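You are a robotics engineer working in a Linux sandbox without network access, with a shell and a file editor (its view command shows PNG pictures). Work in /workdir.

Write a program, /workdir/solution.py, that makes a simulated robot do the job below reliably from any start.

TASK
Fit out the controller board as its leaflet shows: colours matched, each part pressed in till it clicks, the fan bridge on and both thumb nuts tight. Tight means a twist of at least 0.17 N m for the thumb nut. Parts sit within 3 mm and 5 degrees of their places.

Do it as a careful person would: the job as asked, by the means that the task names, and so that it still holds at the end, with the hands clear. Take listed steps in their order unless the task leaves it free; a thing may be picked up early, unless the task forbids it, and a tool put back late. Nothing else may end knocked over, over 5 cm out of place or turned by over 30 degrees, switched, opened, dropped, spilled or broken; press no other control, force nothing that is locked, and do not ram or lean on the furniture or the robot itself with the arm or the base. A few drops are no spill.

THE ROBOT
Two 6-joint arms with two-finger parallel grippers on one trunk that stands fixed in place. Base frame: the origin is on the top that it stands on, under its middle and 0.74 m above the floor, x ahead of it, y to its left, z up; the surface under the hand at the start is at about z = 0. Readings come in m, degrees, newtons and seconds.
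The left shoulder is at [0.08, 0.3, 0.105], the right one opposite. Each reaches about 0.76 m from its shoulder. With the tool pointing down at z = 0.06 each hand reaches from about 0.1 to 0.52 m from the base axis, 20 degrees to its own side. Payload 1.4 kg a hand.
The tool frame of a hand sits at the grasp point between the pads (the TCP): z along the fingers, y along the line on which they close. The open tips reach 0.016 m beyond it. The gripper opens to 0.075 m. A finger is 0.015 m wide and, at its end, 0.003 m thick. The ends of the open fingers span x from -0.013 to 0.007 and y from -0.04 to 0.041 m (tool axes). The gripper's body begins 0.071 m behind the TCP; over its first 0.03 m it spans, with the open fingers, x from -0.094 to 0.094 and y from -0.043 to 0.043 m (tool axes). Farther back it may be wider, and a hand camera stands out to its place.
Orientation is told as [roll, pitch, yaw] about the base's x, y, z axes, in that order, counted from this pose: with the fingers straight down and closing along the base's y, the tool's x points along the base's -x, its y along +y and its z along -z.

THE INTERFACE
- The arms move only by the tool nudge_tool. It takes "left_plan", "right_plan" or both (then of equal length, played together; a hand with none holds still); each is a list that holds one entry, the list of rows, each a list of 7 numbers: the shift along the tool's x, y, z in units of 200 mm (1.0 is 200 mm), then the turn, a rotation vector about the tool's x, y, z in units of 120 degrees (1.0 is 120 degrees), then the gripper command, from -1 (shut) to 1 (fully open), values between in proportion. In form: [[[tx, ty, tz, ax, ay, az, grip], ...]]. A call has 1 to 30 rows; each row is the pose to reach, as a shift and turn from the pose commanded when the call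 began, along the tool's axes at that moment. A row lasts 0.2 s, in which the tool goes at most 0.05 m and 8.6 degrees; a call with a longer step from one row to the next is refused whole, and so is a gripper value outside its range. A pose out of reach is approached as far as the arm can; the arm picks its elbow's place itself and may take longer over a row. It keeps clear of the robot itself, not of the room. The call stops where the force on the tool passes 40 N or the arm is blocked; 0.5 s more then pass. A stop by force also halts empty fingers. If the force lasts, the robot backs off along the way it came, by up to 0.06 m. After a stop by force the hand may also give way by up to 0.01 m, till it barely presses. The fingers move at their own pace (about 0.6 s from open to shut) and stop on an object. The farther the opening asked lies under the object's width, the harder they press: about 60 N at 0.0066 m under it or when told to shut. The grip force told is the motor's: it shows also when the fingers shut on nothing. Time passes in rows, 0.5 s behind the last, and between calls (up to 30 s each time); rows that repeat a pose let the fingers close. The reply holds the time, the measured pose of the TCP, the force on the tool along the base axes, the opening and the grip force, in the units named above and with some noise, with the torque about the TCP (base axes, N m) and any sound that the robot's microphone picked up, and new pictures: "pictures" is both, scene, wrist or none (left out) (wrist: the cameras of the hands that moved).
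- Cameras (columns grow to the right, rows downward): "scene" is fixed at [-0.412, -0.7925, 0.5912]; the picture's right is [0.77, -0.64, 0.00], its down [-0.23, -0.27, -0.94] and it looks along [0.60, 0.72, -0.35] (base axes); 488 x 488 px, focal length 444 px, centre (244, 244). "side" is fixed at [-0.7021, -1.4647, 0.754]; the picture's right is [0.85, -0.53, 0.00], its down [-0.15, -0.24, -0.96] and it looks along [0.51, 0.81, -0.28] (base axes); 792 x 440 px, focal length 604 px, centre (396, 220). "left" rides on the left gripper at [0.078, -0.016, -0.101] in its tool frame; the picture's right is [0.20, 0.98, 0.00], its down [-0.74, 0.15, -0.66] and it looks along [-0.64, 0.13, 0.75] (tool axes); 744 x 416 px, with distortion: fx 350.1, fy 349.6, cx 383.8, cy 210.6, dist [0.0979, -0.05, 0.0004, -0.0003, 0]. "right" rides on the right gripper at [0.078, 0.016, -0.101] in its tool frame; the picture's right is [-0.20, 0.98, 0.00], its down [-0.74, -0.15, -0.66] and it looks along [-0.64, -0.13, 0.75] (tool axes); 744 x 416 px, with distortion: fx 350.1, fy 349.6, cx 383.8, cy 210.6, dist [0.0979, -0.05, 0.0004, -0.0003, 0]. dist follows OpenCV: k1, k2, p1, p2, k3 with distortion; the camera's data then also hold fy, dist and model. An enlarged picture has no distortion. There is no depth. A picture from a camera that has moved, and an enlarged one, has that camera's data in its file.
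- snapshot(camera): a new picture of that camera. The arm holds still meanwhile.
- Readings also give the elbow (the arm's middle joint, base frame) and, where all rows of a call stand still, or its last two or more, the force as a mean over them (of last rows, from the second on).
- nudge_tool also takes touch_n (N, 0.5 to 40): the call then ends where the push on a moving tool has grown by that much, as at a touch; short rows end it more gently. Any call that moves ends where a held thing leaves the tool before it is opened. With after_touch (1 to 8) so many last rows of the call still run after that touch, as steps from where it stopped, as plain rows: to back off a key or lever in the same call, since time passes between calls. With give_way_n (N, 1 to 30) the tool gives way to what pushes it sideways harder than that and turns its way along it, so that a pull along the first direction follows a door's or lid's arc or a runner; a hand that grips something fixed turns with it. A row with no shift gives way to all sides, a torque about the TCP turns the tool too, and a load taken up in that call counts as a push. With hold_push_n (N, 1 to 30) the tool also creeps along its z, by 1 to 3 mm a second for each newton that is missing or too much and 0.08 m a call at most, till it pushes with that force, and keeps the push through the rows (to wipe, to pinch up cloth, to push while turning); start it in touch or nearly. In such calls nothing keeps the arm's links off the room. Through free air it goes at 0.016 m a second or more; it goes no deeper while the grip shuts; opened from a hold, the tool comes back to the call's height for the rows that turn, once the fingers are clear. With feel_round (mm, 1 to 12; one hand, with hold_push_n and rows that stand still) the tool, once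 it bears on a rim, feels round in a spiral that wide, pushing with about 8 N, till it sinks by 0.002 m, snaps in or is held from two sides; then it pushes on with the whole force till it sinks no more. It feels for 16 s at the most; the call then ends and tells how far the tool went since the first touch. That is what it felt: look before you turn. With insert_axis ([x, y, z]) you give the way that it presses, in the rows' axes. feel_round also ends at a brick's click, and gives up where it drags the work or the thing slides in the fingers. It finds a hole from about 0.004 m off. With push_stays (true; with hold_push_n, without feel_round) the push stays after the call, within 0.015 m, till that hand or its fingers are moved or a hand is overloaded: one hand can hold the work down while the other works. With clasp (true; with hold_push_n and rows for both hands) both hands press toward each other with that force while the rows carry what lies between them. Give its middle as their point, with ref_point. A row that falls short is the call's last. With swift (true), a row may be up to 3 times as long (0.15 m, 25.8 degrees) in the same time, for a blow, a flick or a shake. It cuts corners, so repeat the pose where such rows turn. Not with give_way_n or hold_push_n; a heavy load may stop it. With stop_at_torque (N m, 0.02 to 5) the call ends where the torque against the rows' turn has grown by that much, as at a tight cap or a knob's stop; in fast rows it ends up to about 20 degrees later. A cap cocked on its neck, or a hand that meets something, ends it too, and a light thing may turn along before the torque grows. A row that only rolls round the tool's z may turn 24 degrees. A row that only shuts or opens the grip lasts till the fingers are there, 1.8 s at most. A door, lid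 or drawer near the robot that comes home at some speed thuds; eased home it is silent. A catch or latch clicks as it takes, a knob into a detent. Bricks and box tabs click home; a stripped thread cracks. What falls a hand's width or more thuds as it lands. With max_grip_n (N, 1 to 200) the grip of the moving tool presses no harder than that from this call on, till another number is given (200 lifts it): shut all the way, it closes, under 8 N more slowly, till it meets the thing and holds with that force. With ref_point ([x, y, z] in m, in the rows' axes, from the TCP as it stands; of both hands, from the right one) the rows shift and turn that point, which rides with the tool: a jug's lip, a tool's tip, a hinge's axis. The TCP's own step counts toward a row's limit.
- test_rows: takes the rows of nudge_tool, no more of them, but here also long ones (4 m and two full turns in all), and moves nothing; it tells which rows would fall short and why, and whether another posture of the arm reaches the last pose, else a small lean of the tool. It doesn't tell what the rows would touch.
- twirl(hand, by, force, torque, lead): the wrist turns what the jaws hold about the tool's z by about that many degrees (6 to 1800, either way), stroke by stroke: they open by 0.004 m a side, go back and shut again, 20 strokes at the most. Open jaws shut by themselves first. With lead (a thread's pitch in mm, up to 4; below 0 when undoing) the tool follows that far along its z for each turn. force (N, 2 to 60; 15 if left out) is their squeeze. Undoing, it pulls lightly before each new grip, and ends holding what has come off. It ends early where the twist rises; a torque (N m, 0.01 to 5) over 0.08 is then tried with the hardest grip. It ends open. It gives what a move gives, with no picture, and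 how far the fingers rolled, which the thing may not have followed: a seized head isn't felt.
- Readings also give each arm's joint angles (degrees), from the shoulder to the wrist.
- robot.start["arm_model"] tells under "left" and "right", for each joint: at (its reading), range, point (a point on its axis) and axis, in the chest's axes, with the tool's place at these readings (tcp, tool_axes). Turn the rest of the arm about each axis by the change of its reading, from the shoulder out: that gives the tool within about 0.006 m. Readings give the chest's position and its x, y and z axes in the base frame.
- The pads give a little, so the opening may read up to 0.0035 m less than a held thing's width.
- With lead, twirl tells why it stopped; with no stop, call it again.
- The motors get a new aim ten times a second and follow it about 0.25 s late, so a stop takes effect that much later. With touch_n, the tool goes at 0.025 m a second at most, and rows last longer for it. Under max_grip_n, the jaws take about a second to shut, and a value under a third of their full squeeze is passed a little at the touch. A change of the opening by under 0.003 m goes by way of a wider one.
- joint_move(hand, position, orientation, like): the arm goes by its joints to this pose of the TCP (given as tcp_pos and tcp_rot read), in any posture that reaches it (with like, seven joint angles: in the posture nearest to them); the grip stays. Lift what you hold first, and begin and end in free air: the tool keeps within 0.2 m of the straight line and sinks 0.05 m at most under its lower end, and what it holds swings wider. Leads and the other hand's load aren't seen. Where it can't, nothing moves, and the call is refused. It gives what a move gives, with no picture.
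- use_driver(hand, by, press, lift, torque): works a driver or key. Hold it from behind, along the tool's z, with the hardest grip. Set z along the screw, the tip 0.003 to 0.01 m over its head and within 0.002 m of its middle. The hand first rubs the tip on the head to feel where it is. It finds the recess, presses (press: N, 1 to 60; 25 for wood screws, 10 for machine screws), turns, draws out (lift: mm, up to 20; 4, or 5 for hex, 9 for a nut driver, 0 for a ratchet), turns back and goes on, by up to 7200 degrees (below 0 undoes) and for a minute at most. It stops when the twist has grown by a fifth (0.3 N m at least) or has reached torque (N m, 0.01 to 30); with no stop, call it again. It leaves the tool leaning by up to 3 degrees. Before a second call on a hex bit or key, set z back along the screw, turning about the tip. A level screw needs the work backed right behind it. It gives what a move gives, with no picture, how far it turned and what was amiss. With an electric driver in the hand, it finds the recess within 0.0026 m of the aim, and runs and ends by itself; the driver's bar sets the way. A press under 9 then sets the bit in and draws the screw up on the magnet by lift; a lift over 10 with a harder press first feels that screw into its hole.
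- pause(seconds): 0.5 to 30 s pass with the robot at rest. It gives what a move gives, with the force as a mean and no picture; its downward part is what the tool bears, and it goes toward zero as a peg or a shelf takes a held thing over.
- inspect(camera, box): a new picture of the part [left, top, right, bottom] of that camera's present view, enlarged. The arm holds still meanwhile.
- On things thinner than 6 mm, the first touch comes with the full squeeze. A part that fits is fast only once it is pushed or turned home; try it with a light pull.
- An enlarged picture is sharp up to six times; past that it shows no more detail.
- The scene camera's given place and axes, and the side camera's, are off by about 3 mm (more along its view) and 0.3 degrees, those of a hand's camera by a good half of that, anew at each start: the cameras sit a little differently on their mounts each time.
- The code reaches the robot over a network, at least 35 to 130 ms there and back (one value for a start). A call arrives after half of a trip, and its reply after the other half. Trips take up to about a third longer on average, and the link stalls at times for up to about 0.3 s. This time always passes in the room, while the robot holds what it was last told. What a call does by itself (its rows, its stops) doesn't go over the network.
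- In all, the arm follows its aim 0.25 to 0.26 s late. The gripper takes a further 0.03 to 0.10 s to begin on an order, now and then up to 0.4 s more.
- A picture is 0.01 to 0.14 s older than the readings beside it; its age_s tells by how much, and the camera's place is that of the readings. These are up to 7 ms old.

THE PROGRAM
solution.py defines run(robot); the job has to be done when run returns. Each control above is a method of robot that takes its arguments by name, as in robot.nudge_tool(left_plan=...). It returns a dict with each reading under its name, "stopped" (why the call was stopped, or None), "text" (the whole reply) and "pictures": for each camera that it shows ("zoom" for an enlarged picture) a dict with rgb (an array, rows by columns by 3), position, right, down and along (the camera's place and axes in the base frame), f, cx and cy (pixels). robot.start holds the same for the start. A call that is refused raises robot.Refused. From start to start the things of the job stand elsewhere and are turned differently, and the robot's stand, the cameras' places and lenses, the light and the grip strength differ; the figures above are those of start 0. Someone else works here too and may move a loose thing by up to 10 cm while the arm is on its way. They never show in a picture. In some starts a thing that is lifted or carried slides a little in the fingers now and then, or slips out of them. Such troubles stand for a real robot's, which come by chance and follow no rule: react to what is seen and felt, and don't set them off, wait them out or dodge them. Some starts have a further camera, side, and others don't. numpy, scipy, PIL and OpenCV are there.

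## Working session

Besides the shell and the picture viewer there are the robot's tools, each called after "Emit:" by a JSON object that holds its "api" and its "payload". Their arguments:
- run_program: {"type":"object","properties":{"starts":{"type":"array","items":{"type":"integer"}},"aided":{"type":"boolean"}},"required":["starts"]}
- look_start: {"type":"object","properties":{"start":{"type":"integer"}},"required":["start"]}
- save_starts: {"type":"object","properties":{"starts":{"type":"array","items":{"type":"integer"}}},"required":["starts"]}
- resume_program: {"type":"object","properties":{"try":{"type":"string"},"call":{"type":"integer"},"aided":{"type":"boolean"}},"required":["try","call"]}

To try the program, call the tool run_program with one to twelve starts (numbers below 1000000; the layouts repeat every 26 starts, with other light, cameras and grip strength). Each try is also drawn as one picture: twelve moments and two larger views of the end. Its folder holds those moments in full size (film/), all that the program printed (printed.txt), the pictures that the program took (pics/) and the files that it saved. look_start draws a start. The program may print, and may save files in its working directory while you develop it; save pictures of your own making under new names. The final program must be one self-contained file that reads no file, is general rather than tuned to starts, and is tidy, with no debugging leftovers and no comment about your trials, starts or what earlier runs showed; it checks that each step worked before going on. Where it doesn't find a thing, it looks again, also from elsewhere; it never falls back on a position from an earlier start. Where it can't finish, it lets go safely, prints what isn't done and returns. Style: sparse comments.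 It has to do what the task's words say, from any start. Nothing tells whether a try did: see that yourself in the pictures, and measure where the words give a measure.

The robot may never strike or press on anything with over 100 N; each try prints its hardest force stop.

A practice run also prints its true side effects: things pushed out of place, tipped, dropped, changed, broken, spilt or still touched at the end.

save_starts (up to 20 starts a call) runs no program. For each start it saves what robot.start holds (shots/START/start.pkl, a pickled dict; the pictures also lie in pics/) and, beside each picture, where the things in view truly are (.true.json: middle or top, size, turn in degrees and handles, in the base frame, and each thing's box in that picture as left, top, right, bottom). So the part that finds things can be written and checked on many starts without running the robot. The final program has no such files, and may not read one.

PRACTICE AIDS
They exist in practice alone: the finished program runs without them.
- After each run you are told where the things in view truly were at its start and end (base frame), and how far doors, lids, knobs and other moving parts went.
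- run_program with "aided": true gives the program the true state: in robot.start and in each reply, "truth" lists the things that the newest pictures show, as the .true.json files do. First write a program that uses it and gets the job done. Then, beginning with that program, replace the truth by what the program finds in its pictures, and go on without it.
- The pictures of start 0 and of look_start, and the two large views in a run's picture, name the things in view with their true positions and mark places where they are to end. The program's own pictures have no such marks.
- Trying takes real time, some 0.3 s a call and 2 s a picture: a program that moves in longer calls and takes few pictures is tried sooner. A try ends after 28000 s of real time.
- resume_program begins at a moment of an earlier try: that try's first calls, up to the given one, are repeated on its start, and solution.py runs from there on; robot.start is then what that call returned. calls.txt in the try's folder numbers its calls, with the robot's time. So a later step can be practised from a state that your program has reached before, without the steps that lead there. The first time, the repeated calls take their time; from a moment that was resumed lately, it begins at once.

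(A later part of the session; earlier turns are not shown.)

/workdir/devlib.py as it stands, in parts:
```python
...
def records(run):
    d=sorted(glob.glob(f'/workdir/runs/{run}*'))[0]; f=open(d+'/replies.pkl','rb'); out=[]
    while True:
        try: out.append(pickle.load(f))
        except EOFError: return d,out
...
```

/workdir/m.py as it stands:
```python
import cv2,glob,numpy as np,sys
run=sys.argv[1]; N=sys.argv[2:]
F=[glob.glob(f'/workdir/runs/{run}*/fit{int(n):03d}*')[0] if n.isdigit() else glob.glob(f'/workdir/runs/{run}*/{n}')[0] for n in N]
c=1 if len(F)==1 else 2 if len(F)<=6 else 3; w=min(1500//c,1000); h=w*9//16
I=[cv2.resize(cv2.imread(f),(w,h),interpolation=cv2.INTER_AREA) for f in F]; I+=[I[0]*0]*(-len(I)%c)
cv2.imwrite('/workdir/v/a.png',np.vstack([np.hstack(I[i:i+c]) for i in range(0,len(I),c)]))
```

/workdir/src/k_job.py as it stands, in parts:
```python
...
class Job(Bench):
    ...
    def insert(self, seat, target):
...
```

```bash
cd /workdir && python m.py 022_start27 25 26 27 59; cp v/a.png v/b.png; python m.py 022_start26 98 99 100 104;  sed -n '/CHECKPOINT 15 /,/CHECKPOINT 16 /p' runs/022_start26/log.txt | cut -c1-150 | tail -22; python - <<'E'
import sys; sys.path.insert(0,'/workdir')
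from devlib import *
d,L=records('022_start27')
for n,name,kw,o in L:
    if n in (216,403,402,401,410,411,412): print(n,name,[l[:250] for l in o['text'].split('\n') if 'stop' in l or 'reach' in l],o['right_joint angles'] if n>300 else o['left_joint angles'], o['right_ft_force'] if n>300 else o['left_ft_force'])
d,L=records('022_start40')
for n,name,kw,o in L:
    if 588<=n<=597 or 712<=n<=722: print(n,name,len(kw.get('left_plan',[[]])[0]),[l[:100] for l in o['text'].split('\n') if 'stop' in l or 'heard' in l],o['left_joint angles'][-1],o['left_wrist_torque'],o['left_grip_force'])
E
```

```text
[543 1191s 956]   press 9 [-0.1  0.2  3.8] [-0.7, -0.8, 8.6] []
[544 1192s 957]   press 19 [-0.3  0.4  2.9] [1.0, 1.5, 18.4] []
[545 1193s 958]   press 25 [-0.6  0.9  2.2] [-1.8, -0.5, 23.1] []
[546 1194s 959]   press 32 [-3.7  0.2 -1.7] [2.7, 0.8, 27.9] []
[549 1198s 964] sight 102 0.56 108 0.88 1209 inhand [-0.  -0.2 -0.1 -0.1 -0.1  0.1] host [ 0.9  0.3  0.3 -0.2  0.1 -0.1]
[550 1204s 968] entered [ 0.9  0.1  4.7 -0.  -0.3  0.1] [-0.1, 0.4, 5.2] False
[551 1205s 969]   press 9 [0.6 0.7 3.8] [1.1, 0.2, 8.7] []
[552 1206s 970]   press 19 [0.1 0.5 2.8] [-0.6, -0.2, 18.6] []
[553 1207s 971]   press 25 [-0.2  0.7  2.3] [-1.8, -0.3, 22.3] []
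[554 1208s 971]   press 32 [-2.7 -0.6 -2.2] [0.0, 0.7, 27.7] []
[555 1209s 973] TROUBLE blue fuse Failed('it does not go in')
[558 1218s 982] sight 103 0.69 118 0.7 7 inhand [-1.   0.   0.7  0.1 -1.6 -0.1] host [ 1.  -0.   0.3  0.   0.  -0. ]
[563 1225s 987] plan blue fuse right (0, 0, 1, 0, 0) final True cost 0.1
[565 1231s 990] examine 104 blue fuse 0.94 0.79 [-0.3  1.4 -0.   0.  -0.   0.1]
[567 1236s 992] picked [ 0.1  0.2 -0.5] gap 0.0076 w 0.009
[571 1245s 1000] sight 105 0.67 75 0.9 1029 inhand [-0.4  0.2  0.1  0.   1.1  0.1] host [-0.2  0.2  0.3  0.   0.2  0.1]
[572 1251s 1005] entered [ 1.4 -0.1  4.2  0.1 -0.4 -0.2] [1.2, 2.1, 5.0] False
[573 1252s 1006]   press 9 [ 1.2 -0.4  2.3] [-3.1, -1.2, 6.1] []
[574 1253s 1007]   press 19 [ 1.5 -1.3 -2.7] [-0.9, 0.3, 14.2] ['heard: snap']
[576 1254s 1009] sight 106 0.76 75 0.9 860 inhand [-0.2 -0.1  0.3 -0.  -0.1 -0.1] host [ 0.7 -0.5 -0.1 -0.   0.2 -0.1]
[576 1254s 1009] SEATED blue fuse right 9 true-held(tool) [ 0.9  0.1 -1.   0.1  0.3 -0.2] true-now [ 1.1  0.2 -1.3  0.1  0.5 -0. ]
[579 1258s 1011] CHECKPOINT 16 call 579
216 nudge_tool ['stops so far: 1', 'stopped in row 2 (left hand): the arm was blocked; the commanded pose is now the measured one'] [69.0, 54.2, 0.0, 49.5, 62.3, 114.6, -112.6] [1.1, -2.5, 3.9]
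401 nudge_tool ['stops so far: 1'] [-4.4, 46.9, 0.0, 61.8, 40.1, 98.6, 13.9] [4.9, -0.5, 0.8]
402 nudge_tool ['stops so far: 1'] [-4.4, 47.0, 0.0, 61.0, 40.2, 98.3, 14.3] [-4.7, 0.8, -1.1]
403 nudge_tool ['stops so far: 1'] [-4.4, 47.0, 0.0, 61.8, 40.0, 98.5, 14.1] [-1.4, 1.1, -1.3]
410 nudge_tool ["right hand out of reach, approached as far as the arm can: row 8 (row 8: the arm can't take that pose from this posture; short by 0.008 m and 0.0 degrees)", 'stops so far: 1'] [-2.4, 61.8, 0.0, 16.6, 81.0, 98.9, 15.0] [3.2, -0.3, -2.1]
411 joint_move ['stops so far: 1'] [-2.4, 59.3, 0.0, 20.9, 77.8, 98.9, 15.0] [5.8, -0.9, 1.1]
412 nudge_tool ['stops so far: 1'] [-4.2, 49.3, 0.0, 47.9, 53.4, 98.7, 14.3] [8.9, -0.8, 1.8]
588 nudge_tool 3 [] 114.2 [-0.08, 0.06, 0.05] 21.8
589 nudge_tool 21 [] -11.3 [0.14, -0.07, 0.3] 22.1
590 nudge_tool 16 [] -110.4 [-0.02, -0.25, 0.1] 23.7
591 nudge_tool 1 [] -110.3 [-0.07, 0.05, 0.02] 23.7
592 nudge_tool 3 [] -110.3 [0.05, -0.01, -0.02] 0.0
593 nudge_tool 19 [] 14.9 [0.0, -0.07, -0.02] 0.1
594 nudge_tool 22 [] 113.8 [0.0, -0.02, -0.07] 0.1
595 nudge_tool 3 [] 113.9 [-0.03, -0.03, -0.04] 21.6
596 nudge_tool 21 [] -11.6 [0.09, -0.08, 0.2] 21.9
597 nudge_tool 16 [] -110.1 [-0.08, 0.14, 0.26] 25.1
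712 nudge_tool 8 [] 114.4 [-0.03, -0.01, 0.02] 0.1
713 nudge_tool 3 [] 114.5 [-0.02, -0.02, -0.03] 21.5
714 nudge_tool 21 ['stopped in row 16 (left hand): the held thing left the tool; the commanded pose is now the measured '] 34.2 [-0.04, 0.08, -0.03] 30.6
715 joint_move 0 [] 34.2 [-0.02, 0.03, -0.05] 31.1
716 nudge_tool 1 [] 34.2 [-0.01, 0.01, -0.01] 30.8
717 nudge_tool 3 [] 34.2 [0.01, 0.0, 0.01] 0.1
718 nudge_tool 20 [] 114.6 [0.01, 0.0, -0.03] 0.0
719 nudge_tool 3 [] 114.6 [-0.03, -0.23, -0.02] 57.3
720 nudge_tool 4 [] 108.8 [-0.05, 0.3, 0.33] 57.0
721 nudge_tool 4 [] 100.7 [-0.04, 0.19, 0.29] 57.1
722 nudge_tool 4 [] 92.8 [-0.06, -0.13, 0.45] 57.2
```

View /workdir/v/b.png

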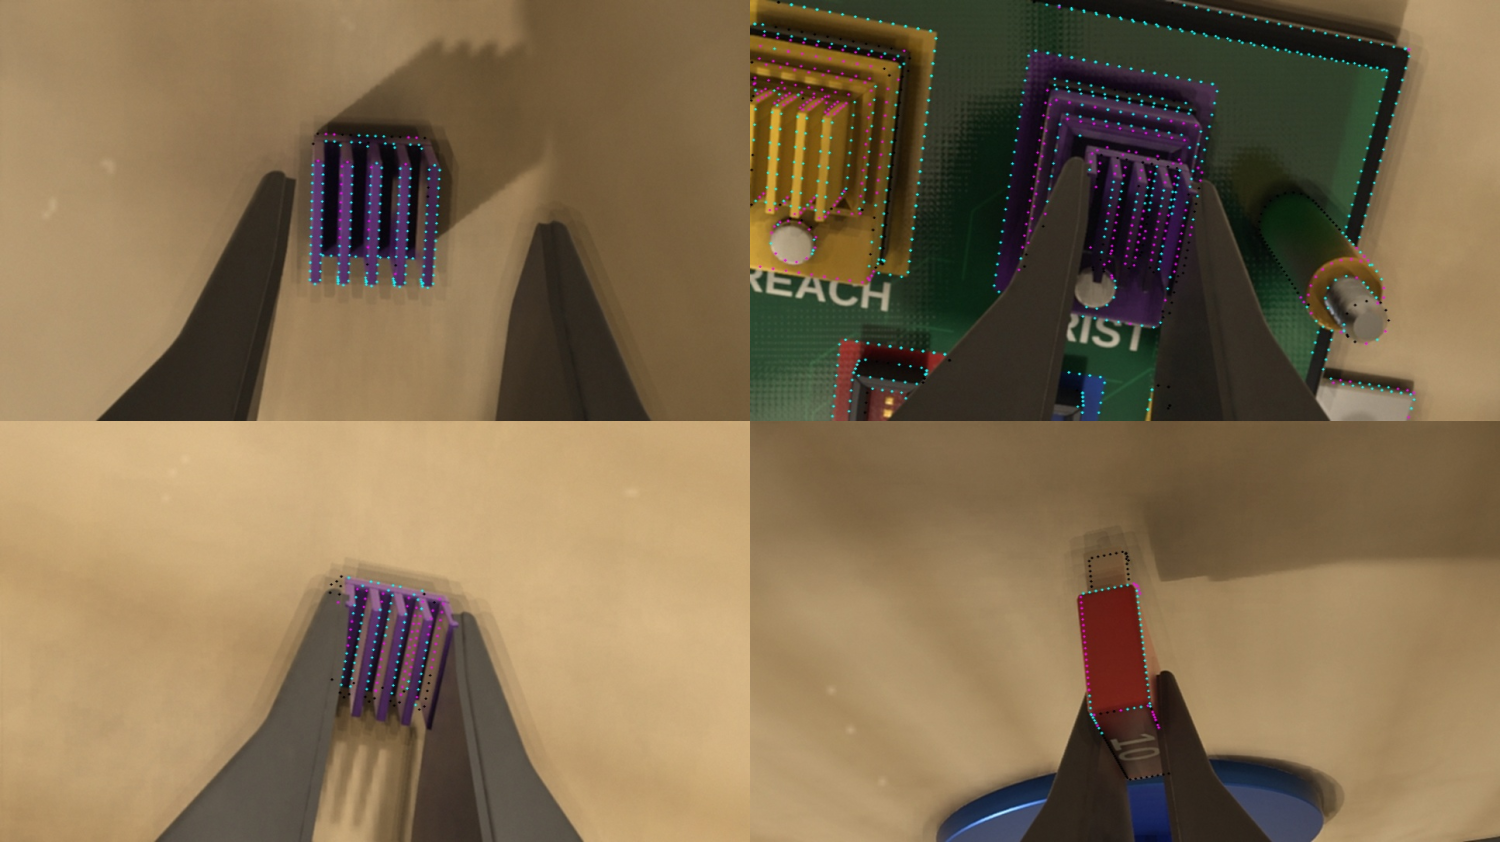

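View /workdir/v/a.png

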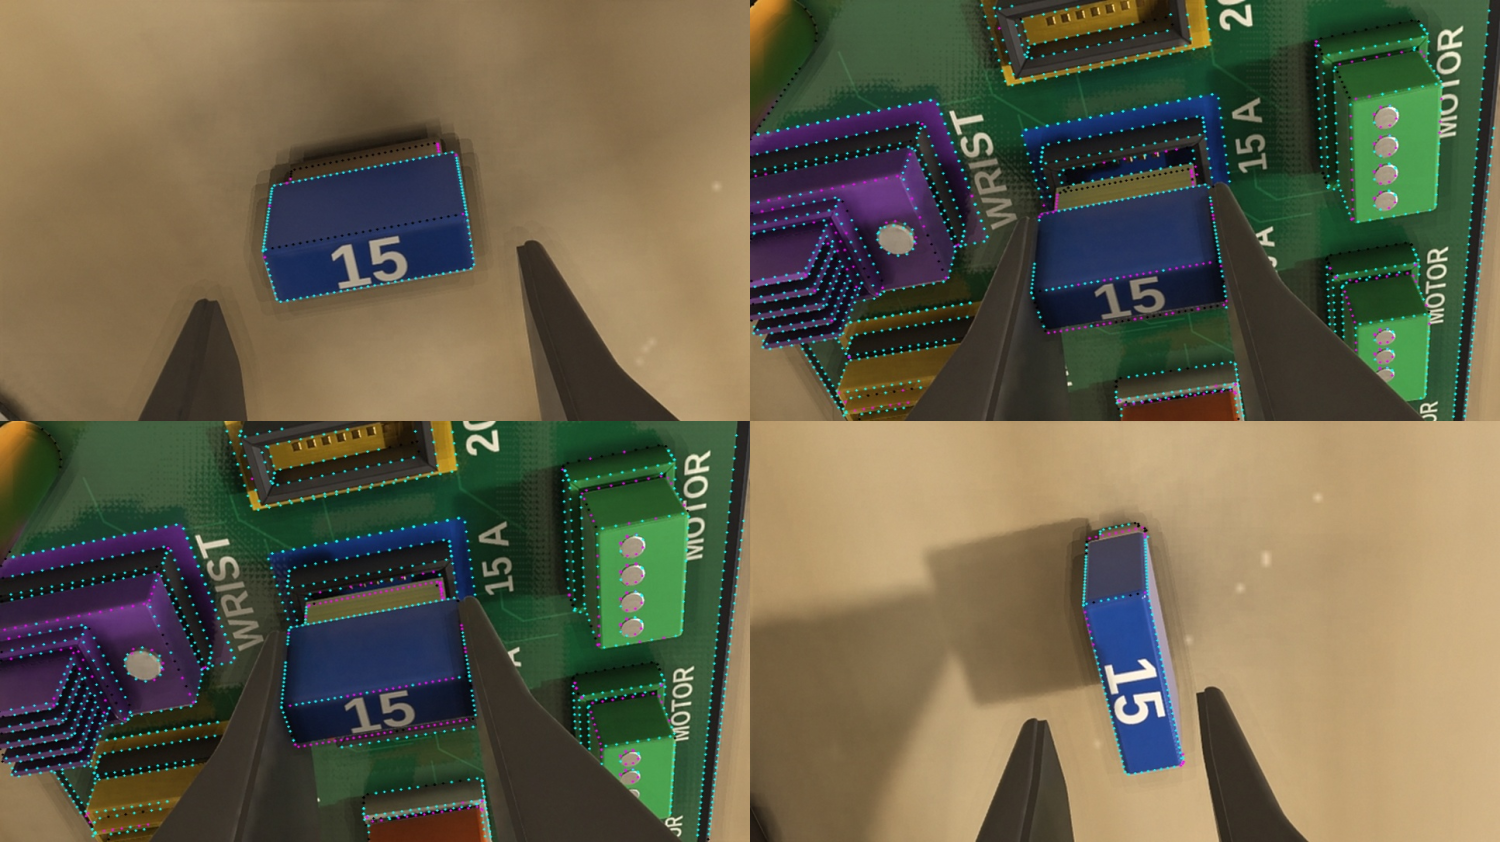

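```bash
cd /workdir && cat > st.py <<'E'
import sys,glob,re,numpy as np,collections
np.set_printoptions(precision=1,suppress=True,linewidth=200)
D=collections.defaultdict(list)
for r in sys.argv[1:]:
  for d in glob.glob(f'/workdir/runs/{r}*'):
    n=0; lean=0
    for l in open(d+'/log.txt'):
        t=l.split('] ',1)[-1]; N=lambda s:[float(x) for x in re.findall(r'-?\d+\.?\d*',s)]
        if t.startswith('plan'): lean=N(t)[3]; n=0
        if t.startswith('entered'): n+=1; e=N(t)[2]
        if t.startswith('SEATED'):
            k=re.sub('red |blue |yellow |purple ','',t[7:]).split(' true')[0].replace(' left','').replace(' right',''); v=N(t)
            if max(map(abs,v[1:4]))<5: D[k].append(v[1:13]+[n,lean,e])
for k,v in sorted(D.items()):
    v=np.array(v); print(f'{k:20s}',len(v),'true-held',v[:,:6].mean(0),'sd',v[:,[0,1,2,4]].std(0),'now',v[:,[6,7,8,10]].mean(0),'tries',v[:,12].mean().round(2),'entered',v[:,14].min(),v[:,14].max())
E
python st.py 021 022; grep -A1 "^\[1[23][0-9] " runs/022_start40/log.txt | cut -c1-190 | head -34; grep "^\[16[0-9] " runs/022_start40/log.txt | cut -c1-190
```

```text
driver module 23     6 true-held [ 0.4  0.1 -0.5 -0.   0.2  0.1] sd [0.3 0.2 0.2 0.2] now [ 0.3  0.1 -0.4  0.1] tries 1.0 entered 1.3 4.4
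driver module 33     14 true-held [ 0.7  0.1 -0.8  0.   0.3 -0. ] sd [0.4 0.2 0.4 0.1] now [ 0.6  0.1 -0.8 -0. ] tries 1.0 entered -0.2 4.7
fuse 29              4 true-held [ 1.6  0.2 -1.6 -0.1  0.3  0.1] sd [0.6 0.6 0.4 0. ] now [ 2.   0.2 -1.5  0. ] tries 1.0 entered 4.1 4.5
fuse 9               9 true-held [ 0.7 -0.1 -1.  -0.   0.4 -0. ] sd [0.4 0.3 0.7 0.3] now [ 0.9 -0.  -1.   0.4] tries 1.0 entered 3.7 5.2
heat sink 14         19 true-held [ 0.7  0.1 -0.9 -0.   0.4  0. ] sd [0.7 0.3 0.8 0.2] now [ 0.6  0.1 -0.8  0.3] tries 1.0 entered -0.8 2.5
processor module 22  3 true-held [0.1 0.  0.2 0.1 0.4 0.1] sd [0.4 0.2 0.5 0.2] now [ 0.2 -0.   0.3  0.3] tries 1.0 entered 0.6 1.6
processor module 52  2 true-held [0.1 0.1 0.4 0.1 0.3 0.1] sd [0.2 0.3 0.1 0. ] now [0.  0.1 0.6 0.3] tries 1.0 entered 1.1 1.4
relay 26             5 true-held [ 0.9 -0.1 -1.4  0.1  0.2  0.2] sd [0.2 0.3 0.7 0.2] now [ 0.9 -0.  -1.2  0.7] tries 1.0 entered 3.7 4.6
terminal block 14    13 true-held [ 0.6  0.  -0.3 -0.1  0.4  0.1] sd [0.4 0.3 0.7 0.2] now [ 0.5  0.  -0.2  0.4] tries 1.15 entered 0.4 1.8
terminal block 23    4 true-held [ 0.3  0.1 -0.1  0.1  0.4 -0. ] sd [0.2 0.1 0.4 0.2] now [0.1 0.  0.1 0.1] tries 1.0 entered 0.7 2.9
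[120 260s 269] sight 9 0.75 312 0.8 629 inhand [ 0.1  0.1 -0.5  0.   0.  -0. ] host [-0.8 -0.3 -0.2  0.1  0.1 -0. ]
[120 260s 269] SEATED yellow driver module left 33 true-held(tool) [ 0.6  0.2 -1.1 -0.3  0.4 -0.1] true-now [ 0.5  0.1 -0.6 -0.3  0.3 -0.1]
[123 264s 271] CHECKPOINT 3 call 123
[124 264s 274]     every row is in reach
[125 264s 274]     left hand would fall short: row 29, 30 (row 29: the arm would meet the robot's body; short by 0.01 m and 2.0 degrees; no clear posture reaches the last pose from here)
[125 264s 274]   refused left (0, 0, -1, 10, -26) 5.7
[126 264s 274]     every row is in reach
[127 264s 275]     left hand would fall short: row 29, 30 (row 29: the arm would meet the robot's body; short by 0.011 m and 2.0 degrees; no clear posture reaches the last pose from here)
[127 264s 275]   refused left (0, 0, -1, 20, -26) 5.9
[128 264s 275]     left hand would fall short: row 19, 20, 21 (row 19: the arm would meet the robot's body; short by 0.012 m and 4.0 degrees; no clear posture reaches the last pose from here
[128 264s 275]   refused left (0, 0, 1, 20, 26) 5.9
[129 264s 275]     left hand would fall short: row 20, 21, 22, 23 (row 20: the arm would meet the robot's body; short by 0.005 m and 2.0 degrees; no clear posture reaches the last pose from 
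[129 264s 275]   refused left (0, 0, 1, 30, 26) 5.9
[130 264s 275]     left hand would fall short: row 17, 18, 19 (row 17: the arm would meet the robot's body; short by 0.007 m and 2.0 degrees; no clear posture reaches the last pose from here
[130 264s 275]   refused left (0, 0, 1, 10, 26) 6.0
[131 264s 276]     left hand would fall short: row 29 (row 29: the arm would meet the robot's body; short by 0.003 m and 1.0 degrees; another posture of the arm reaches the last pose)
[131 264s 276]   refused left (0, 0, -1, 30, -26) 6.2
[132 264s 276]     left hand would fall short: row 29, 30 (row 29: the arm would meet the robot's body; short by 0.007 m and 1.0 degrees; no clear posture reaches the last pose from here)
[132 264s 276]   refused left (0, 0, -1, -20, -26) 6.3
[133 264s 276]     left hand would fall short: row 13 (row 13: the arm would meet the robot's body; short by 0.024 m and 0.0 degrees; another posture of the arm reaches the last pose)
[133 264s 276]   refused left (0, 0, 1, -20, 26) 7.1
[134 264s 276]     left hand would fall short: row 30 (row 30: the arm would meet the robot's body; short by 0.029 m and 1.0 degrees; no clear posture reaches the last pose from here)
[134 264s 276]   refused left (0, 0, -1, -20, 0) 12.6
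[135 264s 276]     every row is in reach
[136 264s 277]     left hand would fall short: row 19 (row 19: the arm would meet the robot's body; short by 0.025 m and 1.0 degrees; no clear posture reaches the last pose from here; it doe
[136 264s 277]   refused left (0, 1, -1, 30, 26) 14.3
[137 264s 277]     left hand would fall short: row 15, 16, 17 (row 15: the arm would meet the robot's body; short by 0.013 m and 3.0 degrees; no clear posture reaches the last pose from here
[137 264s 277]   refused left (0, 0, 1, -10, 0) 14.7
[138 264s 277]     left hand would fall short: row 30 (row 30: the arm would meet the robot's body; short by 0.029 m and 1.0 degrees; no clear posture reaches the last pose from here)
[138 264s 277]   refused left (0, 0, -1, -20, 0) 15.3
[139 264s 277]     left hand would fall short: row 30 (row 30: the arm would meet the robot's body; short by 0.021 m and 0.0 degrees; another posture of the arm reaches the last pose)
[139 264s 277]   refused left (0, 0, -1, 30, -18) 17.0
[140 264s 277]     every row is in reach
[163 277s 286] examine 10 purple driver module 0.96 0.83 [-1.1 -2.1  1.8  0.   0.   0.2]
[164 277s 289]     every row is in reach
[165 277s 289]     every row is in reach
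[165 277s 289] plan purple driver module left (0, 0, -1, 0, -26) final False cost 5.8
[169 290s 294] TROUBLE purple driver module Halted('out of reach')
```

```bash
cd /workdir; ls; wc -l src/*
```

```text
__pycache__
an1.py
build.py
cal1.py
cal2.py
cal3.py
dev.py
devlib.py
dv.py
edit.py
ex.py
fb2.py
fb3.py
fb4.py
ffing.py
fitboard.py
fitter.py
fp2.py
fparts.py
lg.py
log.txt
m.py
mont.py
off.py
old
opt.py
pics
q1.py
q2.py
rp.py
runs
shots
solution.py
src
st.py
start0
sv.py
sv2.py
svq.py
t1.py
t10.py
t11.py
t12.py
t13.py
t14.py
t15.py
t16.py
t17.py
t18.py
t2.py
t3.py
t4.py
t5.py
t6.py
t7.py
t8.py
t9.py
truth.py
v
x1.py
x2.py
x3.py
  234 src/a_geo.py
  123 src/b_models.py
  189 src/c_track.py
   72 src/d_kin.py
  170 src/e_arm.py
  199 src/f_find.py
   59 src/g_calib.py
   70 src/h_map.py
  250 src/i_plan.py
  196 src/j_look.py
  319 src/k_job.py
 1881 total
```

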